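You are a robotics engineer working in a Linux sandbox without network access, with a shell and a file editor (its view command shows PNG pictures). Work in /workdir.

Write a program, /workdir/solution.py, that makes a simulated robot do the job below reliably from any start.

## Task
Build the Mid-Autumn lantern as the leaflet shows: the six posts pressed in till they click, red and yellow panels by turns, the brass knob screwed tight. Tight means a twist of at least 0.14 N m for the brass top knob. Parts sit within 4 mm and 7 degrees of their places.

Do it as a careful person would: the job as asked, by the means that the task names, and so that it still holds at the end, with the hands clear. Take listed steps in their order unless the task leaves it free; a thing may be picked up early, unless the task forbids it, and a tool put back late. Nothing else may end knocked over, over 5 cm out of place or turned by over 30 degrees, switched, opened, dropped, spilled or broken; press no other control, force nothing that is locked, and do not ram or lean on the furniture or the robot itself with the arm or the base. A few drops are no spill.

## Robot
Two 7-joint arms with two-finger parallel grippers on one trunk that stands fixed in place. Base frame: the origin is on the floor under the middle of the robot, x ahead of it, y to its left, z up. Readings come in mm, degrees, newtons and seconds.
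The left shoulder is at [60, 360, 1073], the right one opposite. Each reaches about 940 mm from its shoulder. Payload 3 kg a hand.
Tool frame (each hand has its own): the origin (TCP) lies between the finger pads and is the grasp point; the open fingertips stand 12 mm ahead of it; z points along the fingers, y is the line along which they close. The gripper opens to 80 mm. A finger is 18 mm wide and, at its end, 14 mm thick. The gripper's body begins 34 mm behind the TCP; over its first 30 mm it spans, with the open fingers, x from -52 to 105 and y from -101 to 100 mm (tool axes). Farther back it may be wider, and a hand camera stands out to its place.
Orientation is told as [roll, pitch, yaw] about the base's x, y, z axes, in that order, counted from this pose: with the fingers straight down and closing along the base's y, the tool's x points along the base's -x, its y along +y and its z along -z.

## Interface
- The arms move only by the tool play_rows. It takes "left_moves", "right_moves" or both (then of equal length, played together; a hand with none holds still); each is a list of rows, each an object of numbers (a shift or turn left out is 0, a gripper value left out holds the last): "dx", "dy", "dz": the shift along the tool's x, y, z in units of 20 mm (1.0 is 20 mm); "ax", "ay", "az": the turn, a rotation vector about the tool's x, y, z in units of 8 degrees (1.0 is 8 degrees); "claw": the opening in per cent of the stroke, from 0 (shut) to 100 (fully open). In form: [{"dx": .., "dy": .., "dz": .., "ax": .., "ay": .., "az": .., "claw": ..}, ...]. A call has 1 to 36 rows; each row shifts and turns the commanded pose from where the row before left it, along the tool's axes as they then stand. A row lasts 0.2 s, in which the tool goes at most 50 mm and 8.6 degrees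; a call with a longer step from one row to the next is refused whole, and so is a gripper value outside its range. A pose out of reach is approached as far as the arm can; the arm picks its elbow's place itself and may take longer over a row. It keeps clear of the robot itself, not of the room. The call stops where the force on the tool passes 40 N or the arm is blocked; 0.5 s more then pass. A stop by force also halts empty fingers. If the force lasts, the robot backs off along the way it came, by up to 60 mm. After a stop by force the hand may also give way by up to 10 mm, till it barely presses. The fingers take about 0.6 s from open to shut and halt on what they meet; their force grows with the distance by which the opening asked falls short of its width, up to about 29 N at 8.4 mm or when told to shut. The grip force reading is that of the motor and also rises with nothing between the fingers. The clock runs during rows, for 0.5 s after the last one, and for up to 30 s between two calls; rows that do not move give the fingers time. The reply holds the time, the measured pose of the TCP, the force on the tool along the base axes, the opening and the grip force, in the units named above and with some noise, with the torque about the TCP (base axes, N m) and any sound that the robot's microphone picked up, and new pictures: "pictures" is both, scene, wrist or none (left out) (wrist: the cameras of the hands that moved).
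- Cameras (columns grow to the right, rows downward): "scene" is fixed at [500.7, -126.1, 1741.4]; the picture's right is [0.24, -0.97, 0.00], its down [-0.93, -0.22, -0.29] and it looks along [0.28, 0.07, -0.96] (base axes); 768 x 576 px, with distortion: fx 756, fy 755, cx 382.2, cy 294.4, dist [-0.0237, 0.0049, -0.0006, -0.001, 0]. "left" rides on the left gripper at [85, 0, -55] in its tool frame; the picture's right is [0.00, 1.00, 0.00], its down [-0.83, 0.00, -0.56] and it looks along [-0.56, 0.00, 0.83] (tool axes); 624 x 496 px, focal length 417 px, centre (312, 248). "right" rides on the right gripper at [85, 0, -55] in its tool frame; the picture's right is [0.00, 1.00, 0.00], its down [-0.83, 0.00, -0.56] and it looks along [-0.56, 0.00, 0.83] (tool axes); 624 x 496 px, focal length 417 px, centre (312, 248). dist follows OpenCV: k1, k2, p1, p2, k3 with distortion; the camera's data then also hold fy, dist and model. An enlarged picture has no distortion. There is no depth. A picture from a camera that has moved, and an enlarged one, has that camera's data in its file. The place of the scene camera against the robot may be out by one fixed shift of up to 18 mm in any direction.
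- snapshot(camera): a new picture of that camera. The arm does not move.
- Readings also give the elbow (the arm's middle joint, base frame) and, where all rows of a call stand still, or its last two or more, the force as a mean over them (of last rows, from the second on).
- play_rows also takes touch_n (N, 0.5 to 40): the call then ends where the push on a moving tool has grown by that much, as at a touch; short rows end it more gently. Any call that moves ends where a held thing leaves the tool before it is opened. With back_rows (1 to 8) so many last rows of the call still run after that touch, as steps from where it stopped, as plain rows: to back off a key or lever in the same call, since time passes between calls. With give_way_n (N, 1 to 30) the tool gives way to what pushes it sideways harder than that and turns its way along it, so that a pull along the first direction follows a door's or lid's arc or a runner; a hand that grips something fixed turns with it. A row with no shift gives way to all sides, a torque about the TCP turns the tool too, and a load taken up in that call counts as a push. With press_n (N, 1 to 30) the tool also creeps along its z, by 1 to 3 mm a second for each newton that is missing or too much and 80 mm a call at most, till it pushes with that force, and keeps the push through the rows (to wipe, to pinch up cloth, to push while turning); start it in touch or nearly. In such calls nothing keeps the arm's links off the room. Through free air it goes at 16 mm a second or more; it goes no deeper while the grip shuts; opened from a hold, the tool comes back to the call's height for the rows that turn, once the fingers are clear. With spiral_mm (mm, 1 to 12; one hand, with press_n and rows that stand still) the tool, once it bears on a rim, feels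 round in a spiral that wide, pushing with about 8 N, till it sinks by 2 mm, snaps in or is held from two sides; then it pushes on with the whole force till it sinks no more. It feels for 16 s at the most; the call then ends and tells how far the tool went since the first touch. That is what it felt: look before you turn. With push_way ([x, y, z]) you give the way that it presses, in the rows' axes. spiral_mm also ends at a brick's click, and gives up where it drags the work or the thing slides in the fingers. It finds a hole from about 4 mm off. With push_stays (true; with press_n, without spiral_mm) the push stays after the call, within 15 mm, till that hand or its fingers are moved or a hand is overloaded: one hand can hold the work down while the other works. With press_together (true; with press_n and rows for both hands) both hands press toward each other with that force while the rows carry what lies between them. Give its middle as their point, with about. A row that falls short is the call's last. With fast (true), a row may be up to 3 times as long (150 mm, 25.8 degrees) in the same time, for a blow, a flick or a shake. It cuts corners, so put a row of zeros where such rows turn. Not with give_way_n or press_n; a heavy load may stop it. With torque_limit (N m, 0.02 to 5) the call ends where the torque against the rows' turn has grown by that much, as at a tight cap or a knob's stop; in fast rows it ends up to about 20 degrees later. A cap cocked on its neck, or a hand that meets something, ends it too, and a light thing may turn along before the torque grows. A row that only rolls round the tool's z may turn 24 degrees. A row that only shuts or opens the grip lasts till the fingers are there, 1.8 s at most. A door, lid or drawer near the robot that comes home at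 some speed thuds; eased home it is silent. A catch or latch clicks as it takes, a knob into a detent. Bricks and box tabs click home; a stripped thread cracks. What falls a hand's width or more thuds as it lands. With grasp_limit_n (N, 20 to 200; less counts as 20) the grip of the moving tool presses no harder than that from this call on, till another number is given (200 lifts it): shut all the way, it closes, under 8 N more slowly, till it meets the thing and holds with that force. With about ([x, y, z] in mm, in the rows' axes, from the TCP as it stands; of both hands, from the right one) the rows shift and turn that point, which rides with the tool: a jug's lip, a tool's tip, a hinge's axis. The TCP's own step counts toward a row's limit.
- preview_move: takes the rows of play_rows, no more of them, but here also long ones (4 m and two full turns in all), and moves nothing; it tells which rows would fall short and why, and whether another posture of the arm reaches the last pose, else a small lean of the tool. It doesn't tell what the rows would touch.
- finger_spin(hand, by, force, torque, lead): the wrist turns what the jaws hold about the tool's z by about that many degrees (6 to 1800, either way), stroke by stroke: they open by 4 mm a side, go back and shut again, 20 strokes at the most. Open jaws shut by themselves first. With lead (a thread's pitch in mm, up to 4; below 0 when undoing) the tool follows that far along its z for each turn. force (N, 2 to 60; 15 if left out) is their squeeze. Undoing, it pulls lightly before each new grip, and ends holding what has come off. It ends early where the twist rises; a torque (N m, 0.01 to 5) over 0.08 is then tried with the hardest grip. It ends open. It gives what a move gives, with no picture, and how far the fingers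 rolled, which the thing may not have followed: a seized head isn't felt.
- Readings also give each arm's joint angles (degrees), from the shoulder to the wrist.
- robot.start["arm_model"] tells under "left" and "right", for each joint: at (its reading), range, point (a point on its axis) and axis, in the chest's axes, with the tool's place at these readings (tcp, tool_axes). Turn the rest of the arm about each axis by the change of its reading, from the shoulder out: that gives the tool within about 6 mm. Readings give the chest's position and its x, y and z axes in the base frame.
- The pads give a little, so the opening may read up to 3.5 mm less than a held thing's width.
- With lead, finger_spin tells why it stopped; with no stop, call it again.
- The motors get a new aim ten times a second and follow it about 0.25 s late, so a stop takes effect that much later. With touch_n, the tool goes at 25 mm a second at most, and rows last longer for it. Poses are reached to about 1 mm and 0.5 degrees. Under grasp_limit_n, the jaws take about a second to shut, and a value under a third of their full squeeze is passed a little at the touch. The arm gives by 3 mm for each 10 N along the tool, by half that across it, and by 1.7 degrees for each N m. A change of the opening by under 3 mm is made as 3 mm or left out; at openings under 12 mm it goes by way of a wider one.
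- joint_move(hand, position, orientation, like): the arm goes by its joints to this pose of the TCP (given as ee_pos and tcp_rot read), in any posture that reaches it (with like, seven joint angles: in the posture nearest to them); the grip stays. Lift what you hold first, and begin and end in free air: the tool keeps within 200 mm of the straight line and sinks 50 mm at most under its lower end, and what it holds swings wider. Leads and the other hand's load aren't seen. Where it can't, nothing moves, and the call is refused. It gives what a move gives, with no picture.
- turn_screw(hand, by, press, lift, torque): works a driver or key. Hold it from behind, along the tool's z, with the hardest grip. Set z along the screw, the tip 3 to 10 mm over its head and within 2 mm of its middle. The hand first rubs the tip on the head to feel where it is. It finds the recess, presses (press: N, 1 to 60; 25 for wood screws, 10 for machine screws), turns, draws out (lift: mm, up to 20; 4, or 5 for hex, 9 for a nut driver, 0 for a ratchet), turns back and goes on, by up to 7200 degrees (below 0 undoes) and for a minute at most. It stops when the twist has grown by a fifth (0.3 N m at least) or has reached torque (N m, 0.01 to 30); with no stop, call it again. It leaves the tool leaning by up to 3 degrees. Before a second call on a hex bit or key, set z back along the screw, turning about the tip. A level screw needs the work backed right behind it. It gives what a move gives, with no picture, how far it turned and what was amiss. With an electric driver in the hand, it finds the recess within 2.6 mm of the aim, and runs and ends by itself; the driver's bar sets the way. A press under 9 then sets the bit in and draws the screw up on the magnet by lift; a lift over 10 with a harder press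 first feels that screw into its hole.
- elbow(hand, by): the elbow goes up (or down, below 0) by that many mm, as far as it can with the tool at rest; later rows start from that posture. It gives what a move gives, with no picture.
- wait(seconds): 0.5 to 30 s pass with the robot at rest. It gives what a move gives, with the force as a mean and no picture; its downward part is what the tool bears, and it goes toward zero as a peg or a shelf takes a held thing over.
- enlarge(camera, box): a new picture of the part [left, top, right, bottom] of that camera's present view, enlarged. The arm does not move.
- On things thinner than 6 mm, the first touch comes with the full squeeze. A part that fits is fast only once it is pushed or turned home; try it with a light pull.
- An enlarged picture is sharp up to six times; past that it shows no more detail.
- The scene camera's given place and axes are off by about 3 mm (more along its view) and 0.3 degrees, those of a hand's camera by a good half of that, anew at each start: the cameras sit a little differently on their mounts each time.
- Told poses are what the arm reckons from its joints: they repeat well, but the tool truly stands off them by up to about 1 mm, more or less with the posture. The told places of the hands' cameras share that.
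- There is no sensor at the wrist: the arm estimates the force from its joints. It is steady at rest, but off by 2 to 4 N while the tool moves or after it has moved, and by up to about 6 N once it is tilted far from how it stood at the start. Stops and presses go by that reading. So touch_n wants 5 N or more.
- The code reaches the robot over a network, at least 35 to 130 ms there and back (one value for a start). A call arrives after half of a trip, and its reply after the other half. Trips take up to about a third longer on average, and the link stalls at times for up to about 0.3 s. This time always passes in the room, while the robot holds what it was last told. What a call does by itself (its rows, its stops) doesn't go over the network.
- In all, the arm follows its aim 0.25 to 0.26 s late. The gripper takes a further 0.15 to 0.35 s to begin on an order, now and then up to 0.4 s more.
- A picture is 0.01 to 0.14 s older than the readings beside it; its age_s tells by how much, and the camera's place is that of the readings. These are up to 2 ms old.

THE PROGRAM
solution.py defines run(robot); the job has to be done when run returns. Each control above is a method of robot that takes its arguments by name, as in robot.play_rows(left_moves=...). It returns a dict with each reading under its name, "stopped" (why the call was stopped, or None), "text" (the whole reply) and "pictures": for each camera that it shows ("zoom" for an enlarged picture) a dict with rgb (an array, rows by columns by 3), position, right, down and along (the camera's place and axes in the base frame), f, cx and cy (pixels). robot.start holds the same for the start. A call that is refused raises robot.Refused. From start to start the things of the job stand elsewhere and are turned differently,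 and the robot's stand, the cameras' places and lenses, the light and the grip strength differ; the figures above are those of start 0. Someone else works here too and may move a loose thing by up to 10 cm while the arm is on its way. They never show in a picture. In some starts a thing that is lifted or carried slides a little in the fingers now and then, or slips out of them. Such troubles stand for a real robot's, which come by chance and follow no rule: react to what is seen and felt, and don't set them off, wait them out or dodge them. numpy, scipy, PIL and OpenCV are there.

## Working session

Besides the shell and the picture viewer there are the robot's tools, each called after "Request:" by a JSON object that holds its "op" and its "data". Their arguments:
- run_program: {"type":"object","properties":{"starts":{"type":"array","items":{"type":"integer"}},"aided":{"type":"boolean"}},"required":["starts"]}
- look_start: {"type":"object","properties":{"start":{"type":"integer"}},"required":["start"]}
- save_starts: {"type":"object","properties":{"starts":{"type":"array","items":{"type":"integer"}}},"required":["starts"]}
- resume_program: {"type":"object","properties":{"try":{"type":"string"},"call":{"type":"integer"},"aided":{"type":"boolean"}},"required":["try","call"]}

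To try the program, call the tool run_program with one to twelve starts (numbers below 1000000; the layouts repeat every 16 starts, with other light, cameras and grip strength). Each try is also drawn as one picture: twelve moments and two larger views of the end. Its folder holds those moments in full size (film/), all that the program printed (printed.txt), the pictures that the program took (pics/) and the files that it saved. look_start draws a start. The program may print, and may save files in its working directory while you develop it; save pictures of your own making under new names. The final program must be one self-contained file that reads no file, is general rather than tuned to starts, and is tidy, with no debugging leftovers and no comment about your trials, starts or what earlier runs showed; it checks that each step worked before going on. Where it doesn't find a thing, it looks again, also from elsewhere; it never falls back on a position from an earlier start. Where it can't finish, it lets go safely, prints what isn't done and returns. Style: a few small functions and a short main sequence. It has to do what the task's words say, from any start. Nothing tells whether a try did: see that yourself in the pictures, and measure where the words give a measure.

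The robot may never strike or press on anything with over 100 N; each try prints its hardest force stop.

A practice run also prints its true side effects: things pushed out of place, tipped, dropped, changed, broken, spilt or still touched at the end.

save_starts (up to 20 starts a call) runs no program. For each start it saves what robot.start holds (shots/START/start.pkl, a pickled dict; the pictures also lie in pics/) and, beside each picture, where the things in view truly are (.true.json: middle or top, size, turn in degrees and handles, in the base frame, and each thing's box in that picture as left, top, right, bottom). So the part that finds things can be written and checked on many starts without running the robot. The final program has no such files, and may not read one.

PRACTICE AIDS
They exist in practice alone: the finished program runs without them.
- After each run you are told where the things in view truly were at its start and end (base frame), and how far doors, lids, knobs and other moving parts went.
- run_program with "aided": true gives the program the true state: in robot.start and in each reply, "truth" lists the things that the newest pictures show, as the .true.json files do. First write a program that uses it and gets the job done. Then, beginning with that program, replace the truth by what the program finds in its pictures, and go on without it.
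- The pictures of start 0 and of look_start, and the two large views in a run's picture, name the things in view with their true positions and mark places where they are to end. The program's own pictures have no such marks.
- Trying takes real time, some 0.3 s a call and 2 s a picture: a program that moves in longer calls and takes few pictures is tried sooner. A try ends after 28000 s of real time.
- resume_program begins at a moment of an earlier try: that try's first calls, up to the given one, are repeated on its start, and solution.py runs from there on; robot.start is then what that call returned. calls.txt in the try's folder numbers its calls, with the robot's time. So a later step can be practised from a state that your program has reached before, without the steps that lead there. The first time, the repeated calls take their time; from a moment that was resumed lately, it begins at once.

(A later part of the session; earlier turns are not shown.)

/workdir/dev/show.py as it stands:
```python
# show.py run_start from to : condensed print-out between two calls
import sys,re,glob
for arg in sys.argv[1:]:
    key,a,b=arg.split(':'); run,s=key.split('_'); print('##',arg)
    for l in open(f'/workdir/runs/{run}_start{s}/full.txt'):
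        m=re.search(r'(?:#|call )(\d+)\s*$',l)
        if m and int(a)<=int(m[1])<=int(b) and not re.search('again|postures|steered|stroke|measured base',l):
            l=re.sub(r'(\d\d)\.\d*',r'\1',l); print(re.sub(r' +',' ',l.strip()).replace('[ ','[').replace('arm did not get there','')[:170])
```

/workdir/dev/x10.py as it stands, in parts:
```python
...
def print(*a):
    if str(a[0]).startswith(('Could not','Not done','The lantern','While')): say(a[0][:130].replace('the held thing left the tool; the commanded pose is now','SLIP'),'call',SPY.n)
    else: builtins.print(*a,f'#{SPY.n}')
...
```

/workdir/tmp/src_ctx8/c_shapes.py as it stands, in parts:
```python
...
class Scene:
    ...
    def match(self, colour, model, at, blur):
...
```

Request:
{"op": "run_program", "data": {"starts": [80,81,82,83,84,85,86,87,88,89,90,91]}}

```text
start 80: the program ran to its end; ended at 1312 s after 689 calls; force stops 0; side effects: none; picture: runs/043_start80/film.png
truly, at the start (base frame, mm): lantern base middle [824.0, -41.0, 822.0], turned -94.0 degrees; red silk panel middle [626.0, -97.0, 790.0], turned 9.0 degrees; yellow silk panel middle [644.0, -207.0, 790.0], turned 9.0 degrees; red silk panel middle [632.0, -132.0, 790.0], turned 9.0 degrees; shadow drum middle [664.0, 267.0, 759.0], turned 13.0 degrees; yellow silk panel middle [650.0, -244.0, 790.0], turned 9.0 degrees; red silk panel middle [638.0, -169.0, 790.0], turned 9.0 degrees; yellow silk panel middle [657.0, -284.0, 790.0], turned 9.0 degrees; green lantern roof middle [805.0, 195.0, 741.0], turned -90.0 degrees; electric candle middle [674.0, 192.0, 762.0], turned 8.0 degrees; six-sided top frame middle [655.0, 75.0, 727.0], turned -90.0 degrees; bamboo post middle [755.0, -202.0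, 797.0], turned 3.0 degrees; bamboo post middle [757.0, -244.0, 797.0], turned 3.0 degrees; bamboo post middle [759.0, -286.0, 797.0], turned 3.0 degrees; bamboo post middle [761.0, -328.0, 797.0], turned 3.0 degrees; bamboo post middle [763.0, -370.0, 797.0], turned 3.0 degrees
truly, at the end (base frame, mm): lantern base middle [633.0, 37.0, 822.0], turned -167.0 degrees; red silk panel middle [573.0, 55.0, 794.0], turned -107.0 degrees; red silk panel middle [673.0, 75.0, 794.0], turned -47.0 degrees; shadow drum middle [633.0, 37.0, 797.0], turned 58.0 degrees; yellow silk panel middle [593.0, -1.0, 794.0], turned -47.0 degrees; red silk panel middle [648.0, -24.0, 794.0], turned 13.0 degrees; yellow silk panel middle [693.0, 20.0, 794.0], turned -107.0 degrees; green lantern roof middle [633.0, 37.0, 891.0], turned 166.0 degrees; electric candle middle [633.0, 38.0, 778.0], turned -98.0 degrees; six-sided top frame middle [633.0, 38.0, 863.0], turned -167.0 degrees; bamboo post middle [567.0, 22.0, 802.0], turned -105.0 degrees; bamboo post middle [699.0, 53.0, 802.0], turned -152.0 degrees; bamboo post middle [680.0, -13.0, 802.0], turned -122.0 degrees; bamboo post middle [613.0, -28.0, 802.0], turned -122.0 degrees; brass top knob middle [633.0, 37.0, 928.0], turned 61.0 degrees; toffee middle [612.0, -540.0, 728.0], turned -90.0 degrees
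The lantern is built. call 689

start 81: the program ran to its end; ended at 1307 s after 694 calls; force stops 0; side effects: none; picture: runs/043_start81/film.png
truly, at the start (base frame, mm): lantern base middle [814.0, -40.0, 822.0], turned -92.0 degrees; red silk panel middle [684.0, -170.0, 790.0], turned 6.0 degrees; yellow silk panel middle [696.0, -281.0, 790.0], turned 6.0 degrees; red silk panel middle [688.0, -205.0, 790.0], turned 6.0 degrees; shadow drum middle [609.0, 240.0, 759.0], turned 25.0 degrees; yellow silk panel middle [700.0, -319.0, 790.0], turned 6.0 degrees; red silk panel middle [692.0, -243.0, 790.0], turned 6.0 degrees; yellow silk panel middle [704.0, -359.0, 790.0], turned 6.0 degrees; green lantern roof middle [805.0, 195.0, 741.0], turned -90.0 degrees; electric candle middle [686.0, 281.0, 762.0], turned 160.0 degrees; six-sided top frame middle [632.0, 75.0, 727.0], turned -88.0 degrees; bamboo post middle [851.0, -194.0, 797.0], turned -4.0 degrees; bamboo post middle [848.0, -236.0, 797.0], turned -4.0 degrees; bamboo post middle [844.0, -277.0, 797.0], turned -4.0 degrees; bamboo post middle [841.0, -319.0, 797.0], turned -4.0 degrees; bamboo post middle [838.0, -361.0, 797.0], turned -4.0 degrees
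truly, at the end (base frame, mm): lantern base middle [631.0, -53.0, 822.0], turned -79.0 degrees; yellow silk panel middle [577.0, -65.0, 794.0], turned -79.0 degrees; red silk panel middle [590.0, -6.0, 794.0], turned 41.0 degrees; shadow drum middle [631.0, -53.0, 797.0], turned 149.0 degrees; yellow silk panel middle [668.0, -94.0, 794.0], turned 41.0 degrees; red silk panel middle [614.0, -106.0, 794.0], turned -19.0 degrees; green lantern roof middle [631.0, -53.0, 891.0], turned -128.0 degrees; electric candle middle [631.0, -54.0, 778.0], turned -84.0 degrees; six-sided top frame middle [631.0, -54.0, 863.0], turned -19.0 degrees; bamboo post middle [644.0, -120.0, 802.0], turned 11.0 degrees; bamboo post middle [580.0, -98.0, 802.0], turned 42.0 degrees; bamboo post middle [567.0, -31.0, 802.0], turned -48.0 degrees; brass top knob middle [631.0, -53.0, 928.0], turned 98.0 degrees; toffee middle [612.0, -540.0, 728.0], turned -90.0 degrees; black lead middle [632.0, 512.0, 723.0]; nougat middle [696.0, -540.0, 728.0], turned -90.0 degrees
The lantern is built. call 694

start 82: the program ran to its end; ended at 1296 s after 699 calls; force stops 0; side effects: none; picture: runs/043_start82/film.png
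truly, at the start (base frame, mm): lantern base middle [812.0, -80.0, 822.0], turned -90.0 degrees; red silk panel middle [676.0, -186.0, 790.0], turned -21.0 degrees; yellow silk panel middle [635.0, -290.0, 790.0], turned -21.0 degrees; red silk panel middle [663.0, -219.0, 790.0], turned -21.0 degrees; shadow drum middle [757.0, 324.0, 759.0], turned -176.0 degrees; yellow silk panel middle [621.0, -325.0, 790.0], turned -21.0 degrees; red silk panel middle [649.0, -254.0, 790.0], turned -21.0 degrees; yellow silk panel middle [606.0, -363.0, 790.0], turned -21.0 degrees; green lantern roof middle [805.0, 145.0, 741.0], turned -90.0 degrees; electric candle middle [680.0, 253.0, 762.0], turned -50.0 degrees; six-sided top frame middle [616.0, 107.0, 727.0], turned -159.0 degrees; bamboo post middle [870.0, -220.0, 797.0], turned -6.0 degrees; bamboo post middle [866.0, -262.0, 797.0], turned -6.0 degrees; bamboo post middle [861.0, -304.0, 797.0], turned -6.0 degrees; bamboo post middle [857.0, -345.0, 797.0], turned -6.0 degrees; bamboo post middle [853.0, -387.0, 797.0], turned -6.0 degrees
truly, at the end (base frame, mm): lantern base middle [635.0, -53.0, 822.0], turned 64.0 degrees; red silk panel middle [585.0, -29.0, 794.0], turned 64.0 degrees; yellow silk panel middle [590.0, -85.0, 794.0], turned -56.0 degrees; red silk panel middle [640.0, -115.0, 794.0], turned -176.0 degrees; yellow silk panel middle [631.0, 2.0, 794.0], turned 4.0 degrees; green lantern roof middle [634.0, -53.0, 891.0], turned 31.0 degrees; six-sided top frame middle [635.0, -52.0, 863.0], turned -56.0 degrees; bamboo post middle [665.0, 8.0, 802.0], turned 154.0 degrees; bamboo post middle [703.0, -48.0, 802.0], turned 94.0 degrees; bamboo post middle [673.0, -109.0, 802.0], turned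 96.0 degrees; bamboo post middle [567.0, -58.0, 802.0], turned 50.0 degrees; bamboo post middle [597.0, 3.0, 802.0], turned 125.0 degrees; brass top knob middle [635.0, -53.0, 928.0], turned -136.0 degrees; black lead middle [632.0, 462.0, 723.0]; toffee middle [612.0, -590.0, 728.0], turned -90.0 degrees; panel rack middle [643.0, -273.0, 736.0], turned -112.0 degrees
Could not screw the knob tight: the left arm did not get there: stopped in row 5 (left hand): the held thing left the tool; the co call 528
The lantern is built. call 699

start 83: the program ran to its end; ended at 1283 s after 693 calls; force stops 0; side effects: none; picture: runs/043_start83/film.png
truly, at the start (base frame, mm): lantern base middle [817.0, -45.0, 822.0], turned -87.0 degrees; red silk panel middle [727.0, -219.0, 790.0], turned -19.0 degrees; yellow silk panel middle [690.0, -325.0, 790.0], turned -19.0 degrees; red silk panel middle [715.0, -253.0, 790.0], turned -19.0 degrees; shadow drum middle [672.0, 384.0, 759.0], turned 96.0 degrees; yellow silk panel middle [678.0, -361.0, 790.0], turned -19.0 degrees; red silk panel middle [703.0, -289.0, 790.0], turned -19.0 degrees; yellow silk panel middle [665.0, -399.0, 790.0], turned -19.0 degrees; green lantern roof middle [805.0, 195.0, 741.0], turned -90.0 degrees; electric candle middle [596.0, 238.0, 762.0], turned -6.0 degrees; six-sided top frame middle [640.0, 90.0, 727.0], turned -80.0 degrees; bamboo post middle [863.0, -194.0, 797.0], turned -14.0 degrees; bamboo post middle [853.0, -235.0, 797.0], turned -14.0 degrees; bamboo post middle [842.0, -275.0, 797.0], turned -14.0 degrees; bamboo post middle [832.0, -316.0, 797.0], turned -14.0 degrees; bamboo post middle [822.0, -357.0, 797.0], turned -14.0 degrees
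truly, at the end (base frame, mm): lantern base middle [635.0, -100.0, 822.0], turned -172.0 degrees; red silk panel middle [643.0, -155.0, 794.0], turned 8.0 degrees; shadow drum middle [635.0, -100.0, 797.0], turned 41.0 degrees; yellow silk panel middle [693.0, -123.0, 794.0], turned -112.0 degrees; red silk panel middle [683.0, -61.0, 794.0], turned -52.0 degrees; yellow silk panel middle [592.0, -135.0, 794.0], turned -52.0 degrees; green lantern roof middle [636.0, -100.0, 891.0], turned 157.0 degrees; electric candle middle [635.0, -100.0, 778.0], turned -40.0 degrees; six-sided top frame middle [634.0, -100.0, 863.0], turned 8.0 degrees; bamboo post middle [677.0, -154.0, 802.0], turned -127.0 degrees; bamboo post middle [610.0, -164.0, 802.0], turned -127.0 degrees; brass top knob middle [635.0, -100.0, 928.0], turned 76.0 degrees; toffee middle [612.0, -540.0, 728.0], turned -90.0 degrees; black lead middle [632.0, 512.0, 723.0]; nougat middle [696.0, -540.0, 728.0], turned -90.0 degrees; black plug middle [721.0, 466.0, 726.0], turned -90.0 degrees
The lantern is built. call 693

start 84: the program ran to its end; ended at 1300 s after 690 calls; force stops 0; side effects: none; picture: runs/043_start84/film.png
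truly, at the start (base frame, mm): lantern base middle [815.0, -23.0, 822.0], turned -92.0 degrees; red silk panel middle [676.0, -141.0, 790.0], turned -19.0 degrees; yellow silk panel middle [640.0, -247.0, 790.0], turned -19.0 degrees; red silk panel middle [665.0, -175.0, 790.0], turned -19.0 degrees; shadow drum middle [655.0, 227.0, 759.0], turned -7.0 degrees; yellow silk panel middle [628.0, -283.0, 790.0], turned -19.0 degrees; red silk panel middle [653.0, -211.0, 790.0], turned -19.0 degrees; yellow silk panel middle [615.0, -321.0, 790.0], turned -19.0 degrees; green lantern roof middle [805.0, 195.0, 741.0], turned -90.0 degrees; electric candle middle [783.0, 384.0, 762.0], turned -22.0 degrees; six-sided top frame middle [628.0, 50.0, 727.0], turned 6.0 degrees; bamboo post middle [863.0, -195.0, 797.0], turned -11.0 degrees; bamboo post middle [855.0, -237.0, 797.0], turned -11.0 degrees; bamboo post middle [847.0, -278.0, 797.0], turned -11.0 degrees; bamboo post middle [839.0, -319.0, 797.0], turned -11.0 degrees; bamboo post middle [832.0, -360.0, 797.0], turned -11.0 degrees
truly, at the end (base frame, mm): lantern base middle [629.0, -13.0, 822.0], turned -56.0 degrees; red silk panel middle [577.0, -48.0, 794.0], turned -56.0 degrees; shadow drum middle [629.0, -13.0, 797.0], turned 120.0 degrees; green lantern roof middle [628.0, -14.0, 891.0], turned -145.0 degrees; electric candle middle [629.0, -13.0, 778.0], turned -53.0 degrees; six-sided top frame middle [629.0, -14.0, 863.0], turned 4.0 degrees; bamboo post middle [599.0, -74.0, 802.0], turned 36.0 degrees; bamboo post middle [561.0, -17.0, 802.0], turned -41.0 degrees; toffee middle [612.0, -540.0, 728.0], turned -90.0 degrees; black lead middle [632.0, 512.0, 723.0]; nougat middle [696.0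, -540.0, 728.0], turned -90.0 degrees; black plug middle [721.0, 466.0, 726.0], turned -90.0 degrees; black plug middle [720.0, 558.0, 725.0], turned -90.0 degrees; panel rack middle [646.0, -230.0, 736.0], turned -109.0 degrees
The lantern is built. call 690

start 85: the program ran to its end; ended at 1263 s after 687 calls; force stops 0; side effects: none; picture: runs/043_start85/film.png
truly, at the start (base frame, mm): lantern base middle [802.0, 35.0, 822.0], turned -86.0 degrees; red silk panel middle [636.0, -138.0, 790.0], turned 0.0 degrees; yellow silk panel middle [635.0, -250.0, 790.0], turned 0.0 degrees; red silk panel middle [635.0, -174.0, 790.0], turned 0.0 degrees; shadow drum middle [747.0, 374.0, 759.0], turned -13.0 degrees; yellow silk panel middle [635.0, -288.0, 790.0], turned 0.0 degrees; red silk panel middle [635.0, -212.0, 790.0], turned 0.0 degrees; yellow silk panel middle [635.0, -328.0, 790.0], turned 0.0 degrees; green lantern roof middle [805.0, 245.0, 741.0], turned -90.0 degrees; electric candle middle [632.0, 411.0, 762.0], turned -35.0 degrees; six-sided top frame middle [635.0, 139.0, 727.0], turned 92.0 degrees; bamboo post middle [750.0, -140.0, 797.0], turned 30.0 degrees; bamboo post middle [771.0, -176.0, 797.0], turned 30.0 degrees; bamboo post middle [792.0, -212.0, 797.0], turned 30.0 degrees; bamboo post middle [813.0, -249.0, 797.0], turned 30.0 degrees; bamboo post middle [834.0, -285.0, 797.0], turned 30.0 degrees
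truly, at the end (base frame, mm): lantern base middle [632.0, -11.0, 822.0], turned 111.0 degrees; shadow drum middle [632.0, -11.0, 797.0], turned 131.0 degrees; green lantern roof middle [632.0, -11.0, 891.0], turned 80.0 degrees; electric candle middle [632.0, -11.0, 778.0], turned -77.0 degrees; six-sided top frame middle [632.0, -11.0, 863.0], turned 111.0 degrees; brass top knob middle [632.0, -11.0, 928.0], turned -28.0 degrees; toffee middle [612.0, -490.0, 728.0], turned -90.0 degrees; black lead middle [632.0, 562.0, 723.0]; nougat middle [696.0, -490.0, 728.0], turned -90.0 degrees; black plug middle [721.0, 516.0, 726.0], turned -90.0 degrees; panel rack middle [635.0, -231.0, 736.0], turned -90.0 degrees
The lantern is built. call 687

start 86: the program ran to its end; ended at 1161 s after 649 calls; force stops 0; side effects: none; picture: runs/043_start86/film.png
truly, at the start (base frame, mm): lantern base middle [818.0, -138.0, 822.0], turned -92.0 degrees; red silk panel middle [687.0, -274.0, 790.0], turned -18.0 degrees; yellow silk panel middle [653.0, -380.0, 790.0], turned -18.0 degrees; red silk panel middle [676.0, -308.0, 790.0], turned -18.0 degrees; shadow drum middle [612.0, 216.0, 759.0], turned 99.0 degrees; yellow silk panel middle [641.0, -416.0, 790.0], turned -18.0 degrees; red silk panel middle [664.0, -344.0, 790.0], turned -18.0 degrees; yellow silk panel middle [628.0, -454.0, 790.0], turned -18.0 degrees; green lantern roof middle [805.0, 95.0, 741.0], turned -90.0 degrees; electric candle middle [618.0, 82.0, 762.0], turned 127.0 degrees; six-sided top frame middle [652.0, -44.0, 727.0], turned -90.0 degrees; bamboo post middle [792.0, -267.0, 797.0], turned 0.0 degrees; bamboo post middle [792.0, -309.0, 797.0],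 turned 0.0 degrees; bamboo post middle [792.0, -351.0, 797.0], turned 0.0 degrees; bamboo post middle [792.0, -393.0, 797.0], turned 0.0 degrees; bamboo post middle [792.0, -435.0, 797.0], turned 0.0 degrees
truly, at the end (base frame, mm): lantern base middle [634.0, -102.0, 822.0], turned 63.0 degrees; red silk panel middle [638.0, -165.0, 794.0], turned -177.0 degrees; shadow drum middle [634.0, -103.0, 797.0], turned -97.0 degrees; yellow silk panel middle [588.0, -133.0, 794.0], turned 123.0 degrees; green lantern roof middle [633.0, -103.0, 891.0], turned 32.0 degrees; electric candle middle [634.0, -103.0, 778.0], turned -53.0 degrees; six-sided top frame middle [634.0, -103.0, 863.0], turned -57.0 degrees; bamboo post middle [671.0, -159.0, 802.0], turned 78.0 degrees; bamboo post middle [603.0, -163.0, 802.0], turned 78.0 degrees; black lead middle [632.0, 412.0, 723.0]; panel rack middle [658.0, -362.0, 736.0], turned -108.0 degrees; toffee middle [612.0, -640.0, 728.0], turned -90.0 degrees; black plug middle [720.0, 458.0, 725.0], turned -90.0 degrees; yellow plug middle [723.0, 517.0, 726.0], turned -90.0 degrees; black plug middle [721.0, 366.0, 726.0], turned -90.0 degrees
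The lantern is built. call 649

start 87: the program ran to its end; ended at 1515 s after 763 calls; force stops 0; side effects: none; picture: runs/043_start87/film.png
truly, at the start (base frame, mm): lantern base middle [822.0, -95.0, 822.0], turned -85.0 degrees; red silk panel middle [667.0, -301.0, 790.0], turned 17.0 degrees; yellow silk panel middle [699.0, -408.0, 790.0], turned 17.0 degrees; red silk panel middle [677.0, -335.0, 790.0], turned 17.0 degrees; shadow drum middle [718.0, 284.0, 759.0], turned 148.0 degrees; yellow silk panel middle [710.0, -445.0, 790.0], turned 17.0 degrees; red silk panel middle [688.0, -372.0, 790.0], turned 17.0 degrees; yellow silk panel middle [721.0, -483.0, 790.0], turned 17.0 degrees; green lantern roof middle [805.0, 145.0, 741.0], turned -90.0 degrees; electric candle middle [586.0, 184.0, 762.0], turned 128.0 degrees; six-sided top frame middle [631.0, 47.0, 727.0], turned -86.0 degrees; bamboo post middle [841.0, -221.0, 797.0], turned 0.0 degrees; bamboo post middle [842.0, -263.0, 797.0], turned 0.0 degrees; bamboo post middle [842.0, -305.0, 797.0], turned 0.0 degrees; bamboo post middle [842.0, -347.0, 797.0], turned 0.0 degrees; bamboo post middle [843.0, -389.0, 797.0], turned 0.0 degrees
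truly, at the end (base frame, mm): lantern base middle [636.0, -103.0, 822.0], turned 5.0 degrees; red silk panel middle [693.0, -130.0, 794.0], turned 65.0 degrees; red silk panel middle [591.0, -135.0, 794.0], turned 125.0 degrees; shadow drum middle [636.0, -104.0, 797.0], turned 124.0 degrees; red silk panel middle [631.0, -48.0, 794.0], turned -175.0 degrees; yellow silk panel middle [642.0, -166.0, 794.0], turned -175.0 degrees; green lantern roof middle [636.0, -104.0, 891.0], turned -21.0 degrees; electric candle middle [636.0, -104.0, 778.0], turned -70.0 degrees; six-sided top frame middle [635.0, -103.0, 863.0], turned -115.0 degrees; bamboo post middle [675.0, -159.0, 802.0], turned 123.0 degrees; bamboo post middle [607.0, -165.0, 802.0], turned 4.0 degrees; bamboo post middle [568.0, -109.0, 802.0], turned 34.0 degrees; brass top knob middle [636.0, -103.0, 928.0], turned 100.0 degrees; black lead middle [632.0, 462.0, 723.0]; toffee middle [612.0, -590.0, 728.0], turned -90.0 degrees; panel rack middle [693.0, -389.0, 736.0], turned -73.0 degrees
Could not bring the base within reach: it is not between the fingers. call 110
The lantern is built. call 763

start 88: the program ran to its end; ended at 1258 s after 683 calls; force stops 0; side effects: none; picture: runs/043_start88/film.png
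truly, at the start (base frame, mm): lantern base middle [821.0, -21.0, 822.0], turned -85.0 degrees; red silk panel middle [667.0, -126.0, 790.0], turned 5.0 degrees; yellow silk panel middle [677.0, -238.0, 790.0], turned 5.0 degrees; red silk panel middle [670.0, -162.0, 790.0], turned 5.0 degrees; shadow drum middle [741.0, 347.0, 759.0], turned 46.0 degrees; yellow silk panel middle [680.0, -275.0, 790.0], turned 5.0 degrees; red silk panel middle [673.0, -200.0, 790.0], turned 5.0 degrees; yellow silk panel middle [683.0, -315.0, 790.0], turned 5.0 degrees; green lantern roof middle [790.0, 192.0, 741.0], turned -83.0 degrees; electric candle middle [617.0, 229.0, 762.0], turned 157.0 degrees; six-sided top frame middle [610.0, 50.0, 727.0], turned 93.0 degrees; bamboo post middle [767.0, -213.0, 797.0], turned 8.0 degrees; bamboo post middle [773.0, -255.0, 797.0], turned 8.0 degrees; bamboo post middle [779.0, -296.0, 797.0], turned 8.0 degrees; bamboo post middle [785.0, -338.0, 797.0], turned 8.0 degrees; bamboo post middle [792.0, -380.0, 797.0], turned 8.0 degrees
truly, at the end (base frame, mm): lantern base middle [636.0, -1.0, 822.0], turned 59.0 degrees; yellow silk panel middle [689.0, -33.0, 794.0], turned 59.0 degrees; shadow drum middle [636.0, -1.0, 797.0], turned 167.0 degrees; red silk panel middle [635.0, -63.0, 794.0], turned 179.0 degrees; yellow silk panel middle [587.0, -28.0, 794.0], turned 119.0 degrees; green lantern roof middle [636.0, -1.0, 891.0], turned 37.0 degrees; electric candle middle [636.0, -1.0, 778.0], turned -10.0 degrees; six-sided top frame middle [635.0, -1.0, 863.0], turned -121.0 degrees; bamboo post middle [704.0, -2.0, 802.0], turned 74.0 degrees; bamboo post middle [668.0, -61.0, 802.0], turned 74.0 degrees; bamboo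 post middle [600.0, -59.0, 802.0], turned 73.0 degrees; bamboo post middle [568.0, 1.0, 802.0], turned 58.0 degrees; brass top knob middle [636.0, -1.0, 928.0], turned 107.0 degrees; toffee middle [612.0, -540.0, 728.0], turned -90.0 degrees; black lead middle [632.0, 512.0, 723.0]; nougat middle [696.0, -540.0, 728.0], turned -90.0 degrees
The lantern is built. call 683

start 89: the program ran to its end; ended at 1454 s after 732 calls; force stops 0; side effects: none; picture: runs/043_start89/film.png
truly, at the start (base frame, mm): lantern base middle [820.0, -20.0, 822.0], turned -89.0 degrees; red silk panel middle [664.0, -170.0, 790.0], turned -7.0 degrees; yellow silk panel middle [649.0, -281.0, 790.0], turned -7.0 degrees; red silk panel middle [659.0, -205.0, 790.0], turned -7.0 degrees; shadow drum middle [639.0, 410.0, 759.0], turned 101.0 degrees; yellow silk panel middle [644.0, -318.0, 790.0], turned -7.0 degrees; red silk panel middle [654.0, -243.0, 790.0], turned -7.0 degrees; yellow silk panel middle [639.0, -358.0, 790.0], turned -7.0 degrees; green lantern roof middle [805.0, 195.0, 741.0], turned -90.0 degrees; electric candle middle [693.0, 316.0, 762.0], turned 148.0 degrees; six-sided top frame middle [655.0, 75.0, 727.0], turned -90.0 degrees; bamboo post middle [762.0, -216.0, 797.0], turned 22.0 degrees; bamboo post middle [778.0, -255.0, 797.0], turned 22.0 degrees; bamboo post middle [793.0, -294.0, 797.0], turned 22.0 degrees; bamboo post middle [809.0, -333.0, 797.0], turned 22.0 degrees; bamboo post middle [825.0, -372.0, 797.0], turned 22.0 degrees
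truly, at the end (base frame, mm): lantern base middle [633.0, -40.0, 822.0], turned 41.0 degrees; red silk panel middle [592.0, 7.0, 794.0], turned -139.0 degrees; yellow silk panel middle [669.0, -82.0, 794.0], turned 41.0 degrees; red silk panel middle [687.0, -29.0, 794.0], turned 101.0 degrees; shadow drum middle [632.0, -40.0, 797.0], turned -7.0 degrees; yellow silk panel middle [572.0, -52.0, 794.0], turned 101.0 degrees; red silk panel middle [615.0, -92.0, 794.0], turned 161.0 degrees; green lantern roof middle [633.0, -40.0, 891.0], turned 23.0 degrees; six-sided top frame middle [634.0, -40.0, 863.0], turned 161.0 degrees; bamboo post middle [697.0, -63.0, 802.0], turned 56.0 degrees; bamboo post middle [645.0, -107.0, 802.0], turned 56.0 degrees; bamboo post middle [581.0, -85.0, 802.0], turned -4.0 degrees; bamboo post middle [569.0, -18.0, 802.0], turned -166.0 degrees; brass top knob middle [633.0, -40.0, 928.0], turned -135.0 degrees; toffee middle [612.0, -540.0, 728.0], turned -90.0 degrees; black lead middle [632.0, 512.0, 723.0]
Could not screw the knob tight: the left arm did not get there: stopped in row 11 (left hand): the held thing left the tool; the c call 560
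The lantern is built. call 732

start 90: the program ran to its end; ended at 2516 s after 1292 calls; force stops 0; side effects: none; picture: runs/043_start90/film.png
truly, at the start (base frame, mm): lantern base middle [822.0, -39.0, 822.0], turned -91.0 degrees; red silk panel middle [649.0, -221.0, 790.0], turned 18.0 degrees; yellow silk panel middle [684.0, -327.0, 790.0], turned 18.0 degrees; red silk panel middle [660.0, -255.0, 790.0], turned 18.0 degrees; shadow drum middle [714.0, 381.0, 759.0], turned -73.0 degrees; yellow silk panel middle [695.0, -363.0, 790.0], turned 18.0 degrees; red silk panel middle [672.0, -291.0, 790.0], turned 18.0 degrees; yellow silk panel middle [708.0, -401.0, 790.0], turned 18.0 degrees; green lantern roof middle [805.0, 195.0, 741.0], turned -90.0 degrees; electric candle middle [624.0, 165.0, 762.0], turned 69.0 degrees; six-sided top frame middle [643.0, 35.0, 727.0], turned -82.0 degrees; bamboo post middle [822.0, -179.0, 797.0], turned 2.0 degrees; bamboo post middle [823.0, -221.0, 797.0], turned 2.0 degrees; bamboo post middle [824.0, -263.0, 797.0], turned 2.0 degrees; bamboo post middle [825.0, -305.0, 797.0], turned 2.0 degrees; bamboo post middle [826.0, -347.0, 797.0], turned 2.0 degrees
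truly, at the end (base frame, mm): lantern base middle [633.0, -93.0, 822.0], turned -33.0 degrees; yellow silk panel middle [688.0, -96.0, 794.0], turned 87.0 degrees; yellow silk panel middle [599.0, -146.0, 794.0], turned 147.0 degrees; red silk panel middle [662.0, -149.0, 794.0], turned -153.0 degrees; green lantern roof middle [632.0, -94.0, 891.0], turned -72.0 degrees; bamboo post middle [690.0, -130.0, 802.0], turned 87.0 degrees; bamboo post middle [629.0, -161.0, 802.0], turned 102.0 degrees; brass top knob middle [633.0, -93.0, 928.0], turned -82.0 degrees; toffee middle [612.0, -540.0, 728.0], turned -90.0 degrees; black lead middle [632.0, 512.0, 723.0]; panel rack middle [674.0, -317.0, 736.0], turned -75.0 degrees; nougat middle [696.0, -540.0, 728.0], turned -90.0 degrees; black plug middle [721.0, 466.0, 726.0], turned -90.0 degrees; black plug middle [720.0, 558.0, 725.0], turned -90.0 degrees
Could not slide in panel 2: it does not go into its place. call 454
Could not slide in panel 2: it does not go into its place. call 552
Could not slide in panel 4: it does not go into its place. call 759
Could not screw the knob tight: the rod is not where it should be. call 981
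Could not screw the knob tight: the knob is not where it should be. call 1034
Could not screw the knob tight: the knob is not where it should be. call 1111
The lantern is built. call 1292

start 91: the program ran to its end; ended at 1308 s after 687 calls; force stops 0; side effects: none; picture: runs/043_start91/film.png
truly, at the start (base frame, mm): lantern base middle [816.0, -74.0, 822.0], turned -90.0 degrees; red silk panel middle [683.0, -251.0, 790.0], turned -10.0 degrees; yellow silk panel middle [664.0, -362.0, 790.0], turned -10.0 degrees; red silk panel middle [677.0, -287.0, 790.0], turned -10.0 degrees; shadow drum middle [666.0, 279.0, 759.0], turned 52.0 degrees; yellow silk panel middle [658.0, -399.0, 790.0], turned -10.0 degrees; red silk panel middle [671.0, -324.0, 790.0], turned -10.0 degrees; yellow silk panel middle [651.0, -439.0, 790.0], turned -10.0 degrees; green lantern roof middle [805.0, 145.0, 741.0], turned -90.0 degrees; electric candle middle [662.0, 142.0, 762.0], turned -82.0 degrees; six-sided top frame middle [652.0, 19.0, 727.0], turned -88.0 degrees; bamboo post middle [786.0, -250.0, 797.0], turned 8.0 degrees; bamboo post middle [791.0, -292.0, 797.0], turned 8.0 degrees; bamboo post middle [797.0, -334.0, 797.0], turned 8.0 degrees; bamboo post middle [802.0, -375.0, 797.0], turned 8.0 degrees; bamboo post middle [808.0, -417.0, 797.0], turned 8.0 degrees
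truly, at the end (base frame, mm): lantern base middle [636.0, -102.0, 822.0], turned 117.0 degrees; red silk panel middle [587.0, -128.0, 794.0], turned -63.0 degrees; shadow drum middle [636.0, -103.0, 797.0], turned 7.0 degrees; yellow silk panel middle [634.0, -164.0, 794.0], turned 177.0 degrees; green lantern roof middle [636.0, -101.0, 891.0], turned 86.0 degrees; electric candle middle [636.0, -102.0, 778.0], turned -145.0 degrees; six-sided top frame middle [636.0, -103.0, 863.0], turned -3.0 degrees; bamboo post middle [605.0, -42.0, 802.0], turned 177.0 degrees; bamboo post middle [667.0, -163.0, 802.0], turned 132.0 degrees; bamboo post middle [599.0, -159.0, 802.0], turned -93.0 degrees; bamboo post middle [568.0, -99.0, 802.0], turned -108.0 degrees; black lead middle [632.0, 462.0, 723.0]; toffee middle [612.0, -590.0, 728.0], turned -90.0 degrees; panel rack middle [667.0, -342.0, 736.0], turned -101.0 degrees; black plug middle [721.0, 416.0, 726.0], turned -90.0 degrees; black plug middle [720.0, 508.0, 725.0], turned -90.0 degrees
The lantern is built. call 687
```

```bash
cd /workdir; cp -r src tmp/src_043; python dev/show.py 043_90:385:780 | cut -c1-170 | head -120
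```

```text
## 043_90:385:780
measured panel 1 0.98 [0.44 1.4 0. ] #387
picked panel 1 3.2 [0.54 -0.17 0.14] #391
measured panel 1 1.0 [-0.12 -0.1 4.04] #395
short 4.176063039777432 [1.0, -0.7, 1.3] #404
measured panel 1 1.0 [0.38 -0.06 0.71] #406
short 23 [-0.9, 0.1, 0.7] #414
measured panel 1 1.0 [3.63 0.98 -2.67] #416
short 9.36429063024923 [0.1, 0.1, 2.3] #424
measured panel 1 0.96 [-0.56 0.24 1.36] #426
short 10 [-0.1, -0.8, 1.5] #434
measured panel 1 0.96 [0.45 1.05 3.25] #436
short 14 [-0.7, -0.9, 2.2] #444
measured panel 1 0.96 [-0.16 0.13 0.65] #446
short 15 [0.7, -0.7, 2.2] #454
Could not slide in panel 2: it does not go into its place. call 454
plan panel 1 right [9.5 117 0. 30 3.2 8. 0. 0. ] [7.7, 3.6] [648 -261 849 194 30 0. ] [588 -53 853 219 30 0. ] #479
measured panel 1 0.82 [0.55 -1.88 0. ] #481
picked panel 1 3.2 [0.39 -0.44 -0.24] #485
measured panel 1 1.0 [-0.86 0.77 6.85] #489
short 6.9068388414481205 [-1.7, 0.3, 8.0] #497
measured panel 1 1.0 [-0.41 -0.21 1.54] #500
short 8.753166508325194 [0.3, -0.8, 1.1] #508
measured panel 1 1.0 [4.49 -0.33 -4.85] #510
short 6.357090394047873 [-0.5, -0.1, 1.5] #520
measured panel 1 0.98 [0.05 0.63 2. ] #522
short 8.279952492420875 [-0.8, -0.2, 1.8] #530
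measured panel 1 0.98 [0.94 -0.22 0.2 ] #532
short 8.674852237107075 [-0.9, -0.9, 1.6] #540
measured panel 1 1.0 [0.09 -0.7 -2.47] #542
short 6.187297656295073 [-0.2, 0.8, 3.6] #552
Could not slide in panel 2: it does not go into its place. call 552
plan panel 1 right [12 117 0. 25 3.2 8. 0. 0. ] [8.5, 3.8] [645 -260 849 194 25 0. ] [584 -55 853 220 25 0. ] #578
measured panel 1 0.98 [3.05 2.62 0. ] #580
picked panel 1 3.2 [1.52 0.98 -0.95] #584
measured panel 1 1.0 [-0.28 0.35 5.91] #588
short 6.047764316669941 [-1.4, 0.2, 2.9] #598
measured panel 1 1.0 [0.52 -0.38 -0.66] #600
short 5.333500681582677 [-0.1, 0.2, 4.2] #609
measured panel 1 1.0 [0.14 0.03 -1.11] #611
short 4.375111902802814 [-0.1, -0.8, 3.1] #621
measured panel 1 1.0 [0.04 -0.04 1.01] #623
short 5.308394699556743 [0.4, 0.7, 2.5] #632
measured panel 1 1.0 [1.05 0.19 0.72] #634
short 6.015998318178504 [0.9, 1.2, 3.2] #643
measured panel 1 1.0 [0.17 -0.76 -3.1 ] #645
short 2.9987008436149836 [-1.6, 0.1, 2.9] #654
measured panel 1 0.95 [0.2 -7.37 0. ] #658
== 14 slide in panel 3 call 658 t 1231 #658
plan panel 2 right [12 117 0. 25 3.2 8. 0. 0. ] [8.5, 3.5] [658 -297 849 198 25 0. ] [623 -153 853 -19 25 0. ] #660
measured panel 2 0.95 [2.36 1.35 0. ] #662
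picked panel 2 3.2 [-1.53 -0.23 -0.5 ] #666
measured panel 2 1.0 [0.38 0.09 3.62] #671
short 3.846840730789836 [-0.8, -0.8, 0.7] #680
measured panel 2 0.98 [0.73 7.66 0. ] #684
== 15 slide in panel 4 call 684 t 1276 #684
plan panel 3 right [9.5 117 0. 30 3.2 8. 0. 0. ] [8.0, 4.2] [696 -405 849 198 30 0. ] [642 -34 853 160 30 0. ] #686
measured panel 3 1.0 [6.63 1.34 0. ] #690
picked panel 3 3.2 [-0.19 0.39 -0.34] #694
measured panel 3 1.0 [-0.26 0.05 5.15] #699
short 5.146484630123382 [-0.5, 0.2, 1.4] #708
measured panel 3 0.94 [0.38 0.35 1.93] #710
short 7.015764028166359 [-0.4, 1.4, 5.0] #717
measured panel 3 0.96 [-0.26 -0.1 0.77] #719
short 7.89025564340011 [0.5, 0.8, 9.5] #726
measured panel 3 0.96 [-0.47 -0.36 -1.07] #729
short 6.890347869327684 [-0.8, 0.6, 8.9] #736
measured panel 3 1.0 [0.39 0.01 -0.9 ] #739
short 5.878138715169598 [0.2, 0.7, 3.8] #748
measured panel 3 0.98 [-0.44 0.1 0.14] #750
short 5.915345405898506 [-0.6, -0.4, 2.2] #759
Could not slide in panel 4: it does not go into its place. call 759
```

View /workdir/runs/043_start90/film.png

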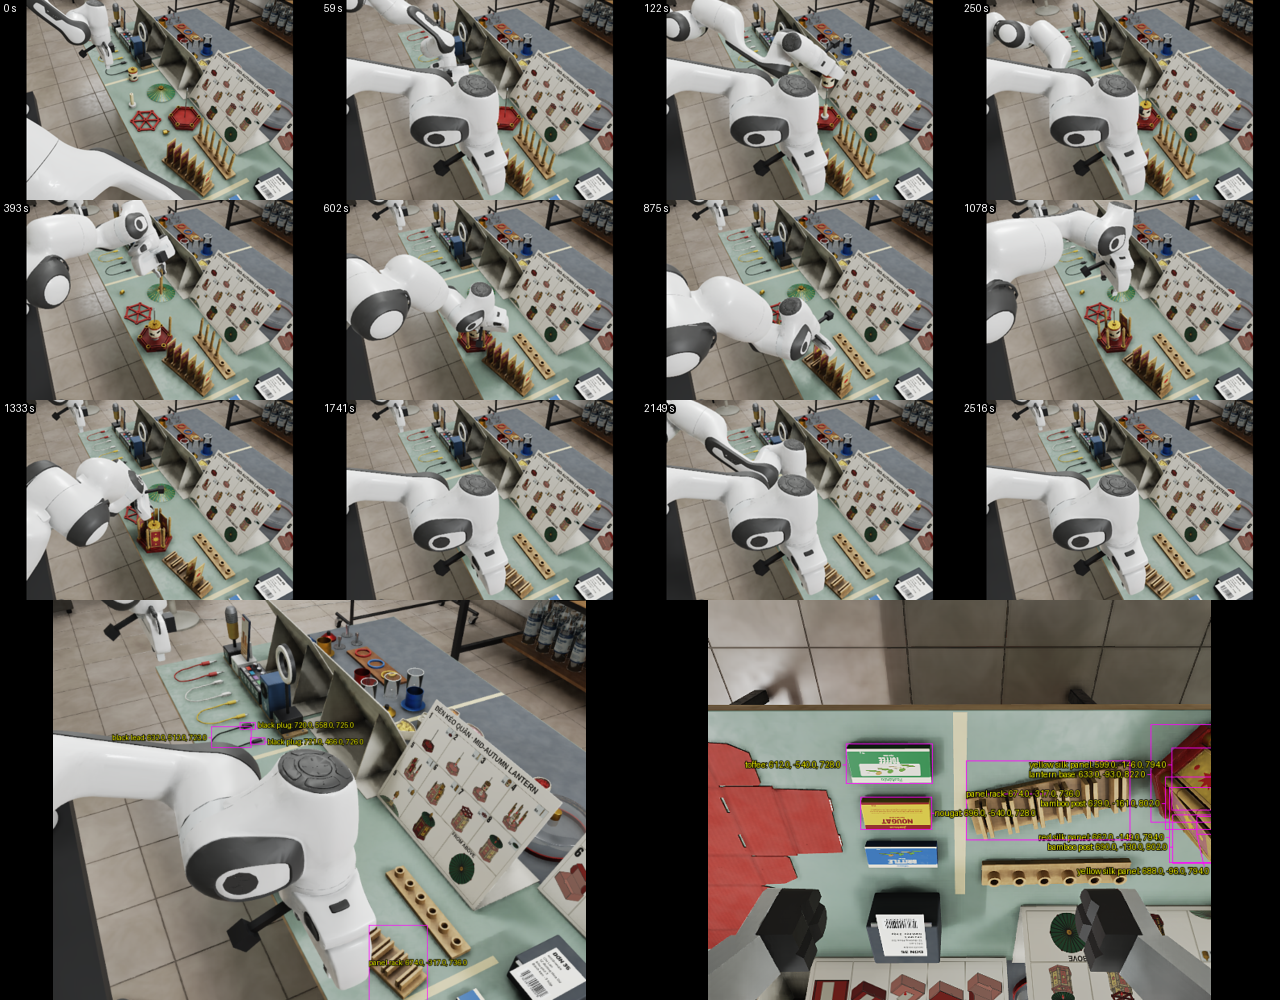

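```bash
cd /workdir && cat > tmp/st1.py <<'E'
import re,glob,sys,numpy as np
for f in sorted(sum((glob.glob(f'runs/{r}_*/full.txt') for r in sys.argv[2:]),[])):
    out=[];hand=None;picked=False;K=sys.argv[1]
    for l in open(f):
        if m:=re.match(r'plan (\w+)(?: \d)? (\w+)',l): hand=m[2][0].upper(); kind=m[1]; picked=False
        elif l.startswith('picked'): picked=True; z=None
        elif picked and kind==K and (m:=re.match(rf'\s*measured {K}(?: \d)? (\S+) \[(.*)\]',l)): z=float(m[2].split()[2])
        elif picked and kind==K and (m:=re.match(r'\s*short (\S+)',l)): out.append(f'{hand}{z:+.1f}/{float(m[1]):.1f}')
        elif 'mount' in l and K=='panel': out.append(l[0]+' '.join(l.split('[')[1].split(']')[0].split())+'|')
    print(f.split('/')[1][4:],' '.join(out[:12]))
E
python tmp/st1.py panel 036 043; python dev/show.py 043_90:940:1200 | cut -c1-170 | grep -v stroke | head -60
```

```text
start68 l-0.49 1.05 -5.58 -0.04 -0.11 0.04| r1.73 -1.46 -0.7 -0.24 -0.05 -0.14| R+1.0/0.7 R-0.0/-0.1 R-0.5/0.7 R+0.7/0.3 R+0.6/0.7 R-0.6/-0.5
start69 l-0.47 -0.09 -1.27 0.1 -0.15 -0.04| r-0.14 -0.82 -2.56 0.18 0.02 0.08| R+4.9/5.3 R+5.2/10.3 R+5.4/30.7 R-13.2/6.3 R+7.6/14.2 R+3.1/17.3 L-0.4/0.3 L-1.1/-0.8 L-1.1/-0.7 R+1.0/0.7
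start70 l0.46 -0.55 0.03 0.12 -0.19 0.19| r0.68 0.24 1.41 -0.17 -0.21 0.38| R-1.1/0.1 R+0.4/0.4 R-0.3/0.1 R-0.1/-0.6 R-3.8/-0.1 R-1.9/0.6
start71 l0.11 -1.81 -0.99 0.06 -0.15 0.08|
start72 l-0.67 -0.5 0.22 0.01 -0.11 -0.| r2.06 2.92 1.5 -0.1 -0.12 0.01| R-0.9/0.5 R-0.1/-0.5 R-1.6/0.1 R-1.5/0.0 R-0.6/0.3 R-1.0/0.3
start73 l-0.39 -1.41 0.81 -0.06 0.01 0.17| r-0.33 0.7 -4.93 0.14 -0.04 0.13| R+6.5/6.5 R+0.1/17.9 R-6.6/11.1 R-4.2/0.3 R-0.1/0.0 R-1.1/0.3 R-7.1/0.5 R-0.1/0.7 R-1.2/0.6
start74 l-1.09 -2.09 -1.34 -0.2 -0.03 0.01| r1.36 0.36 -1.06 -0.04 0.12 0.23| R-0.4/-0.4 R+0.9/0.9 R-0.3/0.4 R+0.1/0.2 R+0.2/0.1 R-0.4/-0.3
start75 l-0.88 -0.57 -0.87 -0.01 -0.12 0.08|
start76 l1.91 0.88 1.04 -0.08 -0.02 -0.03| r0.05 0.97 -4.68 -0.06 -0.04 0.05| R+0.5/0.6 R-0.3/0.4 R-0.9/1.1 R-0.9/-0.0 R-0.8/0.3 R-1.3/-0.1
start77 l0.79 -0.8 -0.18 0.2 -0.12 -0.12| r0.34 -0.67 -2.17 0.11 0.1 0.02|
start78 l-1.67 1.58 0.7 -0.1 0.11 -0.03| r0.13 -0.8 0.15 0.15 -0.05 -0.36| R-1.6/0.7 R-0.3/0.4 R-0.7/0.4 R-1.1/0.8 R-1.7/0.8 R-0.6/0.8
start79 l-0.21 1.57 0.31 -0.14 -0.09 0.07| r1.2 1.09 -3.32 0.13 0.04 -0.13| R-0.2/0.2 R+0.2/0.1 R-0.8/-0.3 R-0.7/0.1 R-4.5/1.0
start80 l-1.11 -3.23 0.78 0.02 -0.17 -0.14| r-0.06 1.81 1.17 0.06 -0.02 -0.01| R+1.1/0.6 R+1.0/0.8 R+0.1/0.8 R+0.7/0.9 R+0.1/0.5 R+0.7/0.9
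start81 l-0.45 -0.06 -2.42 0.01 -0.24 0.08| r-0.2 0.95 -2.97 -0.08 -0.03 -0.22| R+4.6/4.4 R-3.2/1.2 R+0.8/0.9 R-0.2/-0.0 R-0.7/-0.5 R-0.1/-0.1 R-0.6/-0.1
start82 l2.14 -0.67 -1.38 0.14 -0.02 -0.09| r2. -0.22 -0.18 0.07 0.15 -0.07| R-0.9/0.0 R-0.1/0.7 R-0.5/0.5 R+0.1/0.0 R-0.1/0.3 R+0.0/-0.6
start83 l1.26 0.03 -3.15 -0.06 0.12 -0.15| r1.36 1.25 0.5 -0.06 0.13 0.02| R-0.1/0.2 R+0.8/0.7 R+0.9/0.7 R+0.8/0.6 R+0.5/0.4 R+1.1/0.6
start84 l-0.12 -2.12 0.39 -0.18 0.1 0.05| r3.33 1.43 -2.63 -0.02 0.1 -0.41| R+0.4/0.9 R-0.8/0.7 R+0.3/1.0 R+1.9/1.8 R-0.8/0.8 R+0.0/0.6
start85 l-1.35 -0.81 -0.44 0.06 -0.13 0.1| r-0.56 0.43 0.3 0.1 0.08 0.27| R-0.7/-0.6 R+1.1/0.7 R+0.5/-0.2 R+1.1/0.7 R+0.6/-0.0 R+1.1/0.6
start86 l-0.31 -0.74 1.78 -0.12 -0.07 -0.21| r0.48 0.55 -4.05 0. -0.12 0.14| R+2.3/1.1 R+0.5/0.6 R-0.3/0.3 R-0.4/-0.1 R+0.3/0.3 R+1.1/1.2
start87 l0.44 -1.23 -1.2 0.1 -0.06 0.12| r-0.04 -1.1 -3.18 0.04 -0.03 -0.1| R+1.3/0.8 R+0.3/0.5 R+1.6/16.4 R-4.2/1.2 R+1.7/1.1 R+1.6/1.1 R+1.1/1.0
start88 l0.57 -0.35 1.39 0.01 -0.27 -0.08| r1.99 1.01 -0.64 -0.05 -0.03 -0.11| R-1.1/-0.6 R+0.6/0.4 R-0.4/0.3 R-0.5/0.4 R+0.0/0.6 R-0.6/-0.2
start89 l-0.3 -0.42 -0.6 -0.19 0.03 -0.06| r0.59 0.61 2.35 0.2 0.11 0.18| R-0.0/-0.2 R+0.7/0.2 R-0.1/-0.2 R-5.5/0.4 R+0.4/0.7 R+0.4/1.3
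start90 l-0.04 -1.1 -2.07 0.18 -0.15 0.11| r3.87 1.56 -3.29 -0.14 0.12 0.03| R+5.6/5.8 R+1.8/7.4 R-1.5/6.0 R-1.0/4.9 R+0.5/5.2 R-4.3/0.8 R+4.0/4.2 R+0.7/23.0 R-2.7/9.4 R+1.4/10.6
start91 l1.54 -1.31 1.61 0.01 -0.01 0.15| r1.38 -1.82 0.53 0.08 -0.05 -0.15| R-0.4/-0.2 R+0.5/0.2 R+0.3/0.5 R-0.7/0.2 R+0.4/-0.2 R-0.3/-0.6
## 043_90:940:1200
located knob 0.79 [617 83 732] tilt 0 heading 0 #965
plan knob left [0 16 0 0 21 16 0 0] [11, 10] [617 83 736 -131 0. 0. ] [630 -93 934 -18 0. 0. ] #969
measured knob 1.0 [-0.45 -0.31 0. ] #971
picked knob 20 [-1.12 0.28 -1.3 ] #975
measured knob 0.68 [1.26 -0.19 -0.51] #980
measured rod 0.28 [-3.4 0.41 0. ] #981
Could not screw the knob tight: the rod is not where it should be. call 981
located knob 0.8 [617 82 732] tilt 0 heading 0 #1019
plan knob left [0 16 0 0 21 16 0 0] [11, 10] [617 82 736 -131 0. 0. ] [630 -93 934 -18 0. 0. ] #1023
measured knob 1.0 [-0.21 -0.29 0. ] #1025
picked knob 20 [-0.85 0.46 -1.5 ] #1029
measured knob 0.57 [0.62 -0.38 -0.51] #1034
Could not screw the knob tight: the knob is not where it should be. call 1034
located knob 0.8 [616 81 732] tilt 0 heading 0 #1073
plan knob left [0 16 0 0 21 16 0 0] [11, 10] [616 81 736 -142 0. 0. ] [630 -93 934 -18 0. 0. ] #1077
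measured knob 1.0 [-0.05 -0.2 0. ] #1079
picked knob 21 [0.15 -0.29 -0.8 ] #1083
measured knob 0.8 [0.81 -0.55 -0.77] #1087
measured rod 0.48 [6.83 0.6 0. ] #1088
short 4.6671610727189545 [0.5, -1.4, 1.6] #1095
over the tip 4.6671610727189545 #1097
measured knob 0.65 [-0.3 0.27 0.19] #1099
measured rod 0.59 [-2.73 -0.14 0. ] #1100
short 5.055776133675977 [-0.5, -0.6, 1.1] #1107
over the tip 5.055776133675977 #1109
measured knob 0.57 [0.24 0.15 0.11] #1111
Could not screw the knob tight: the knob is not where it should be. call 1111
located knob 0.8 [617 83 732] tilt 0 heading 0 #1149
plan knob left [0 16 0 0 21 16 0 0] [11, 10] [617 83 736 -131 0. 0. ] [634 -94 934 -18 0. 0. ] #1153
measured knob 1.0 [-0.4 -0.5 0. ] #1156
picked knob 20 [0.07 -0.11 0.1 ] #1160
measured knob 0.61 [1.25 -0.24 -1.13] #1164
measured rod 0.79 [-4.44 0.13 0. ] #1165
short -0.494140459060759 [0.7, -2.2, 0.8] #1172
over the tip -2.7941404590607135 #1174
```

```bash
cd /workdir && cat dev/pics.py; grep -A1 -E "^(395|489|981|1088|1100|1165|1034) " runs/043_start90/log.txt | grep fit | cut -c1-200; python dev/pics.py 3 0.75 043_90:395 043_90:489 043_90:1034 043_90:981 043_90:1088 043_90:1165
```

```text
exec(open('/workdir/dev/load.py').read())
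def f(run,n):
    g=glob.glob(f'runs/{run}/f{n:04d}.jpg')
    return np.array(Image.open(g[0])) if g else view(run,n).raw
a=sys.argv[3:]
sheet([f(x.split(':')[0].replace('_','_start'),int(x.split(':')[1])) for x in a],'tmp/m.png',int(sys.argv[1]),float(sys.argv[2]))
   fit [395] [ 587.21  -54.4  1011.73] rpy[  -0.41   -0.42 -140.73] moved[0.87 0.33 4.13] agree 1.00
   fit [489] [ 588.98  -53.24 1013.17] rpy[  -0.15   -0.09 -140.51] moved[0.92 0.36 6.87] agree 1.00
   fit [981] [627.83 -92.   719.77] rpy[  0.     0.   -18.73] moved[-2.33  0.75  0.  ] agree 0.28
   fit [1034] [631.36 -94.06 969.59] rpy[  0.1   0.1 -18.4] moved[ 0.26 -0.38 -0.51] agree 0.57
   fit [1088] [637.58 -95.11 719.77] rpy[  0.     0.   -18.73] moved[ 7.42 -2.36  0.  ] agree 0.48
   fit [1100] [634.95 -94.36 719.77] rpy[  0.     0.   -18.73] moved[ 4.65 -1.46  0.  ] agree 0.59
   fit [1165] [630.79 -92.81 719.77] rpy[  0.     0.   -18.73] moved[ 0.69 -0.2   0.  ] agree 0.79
```

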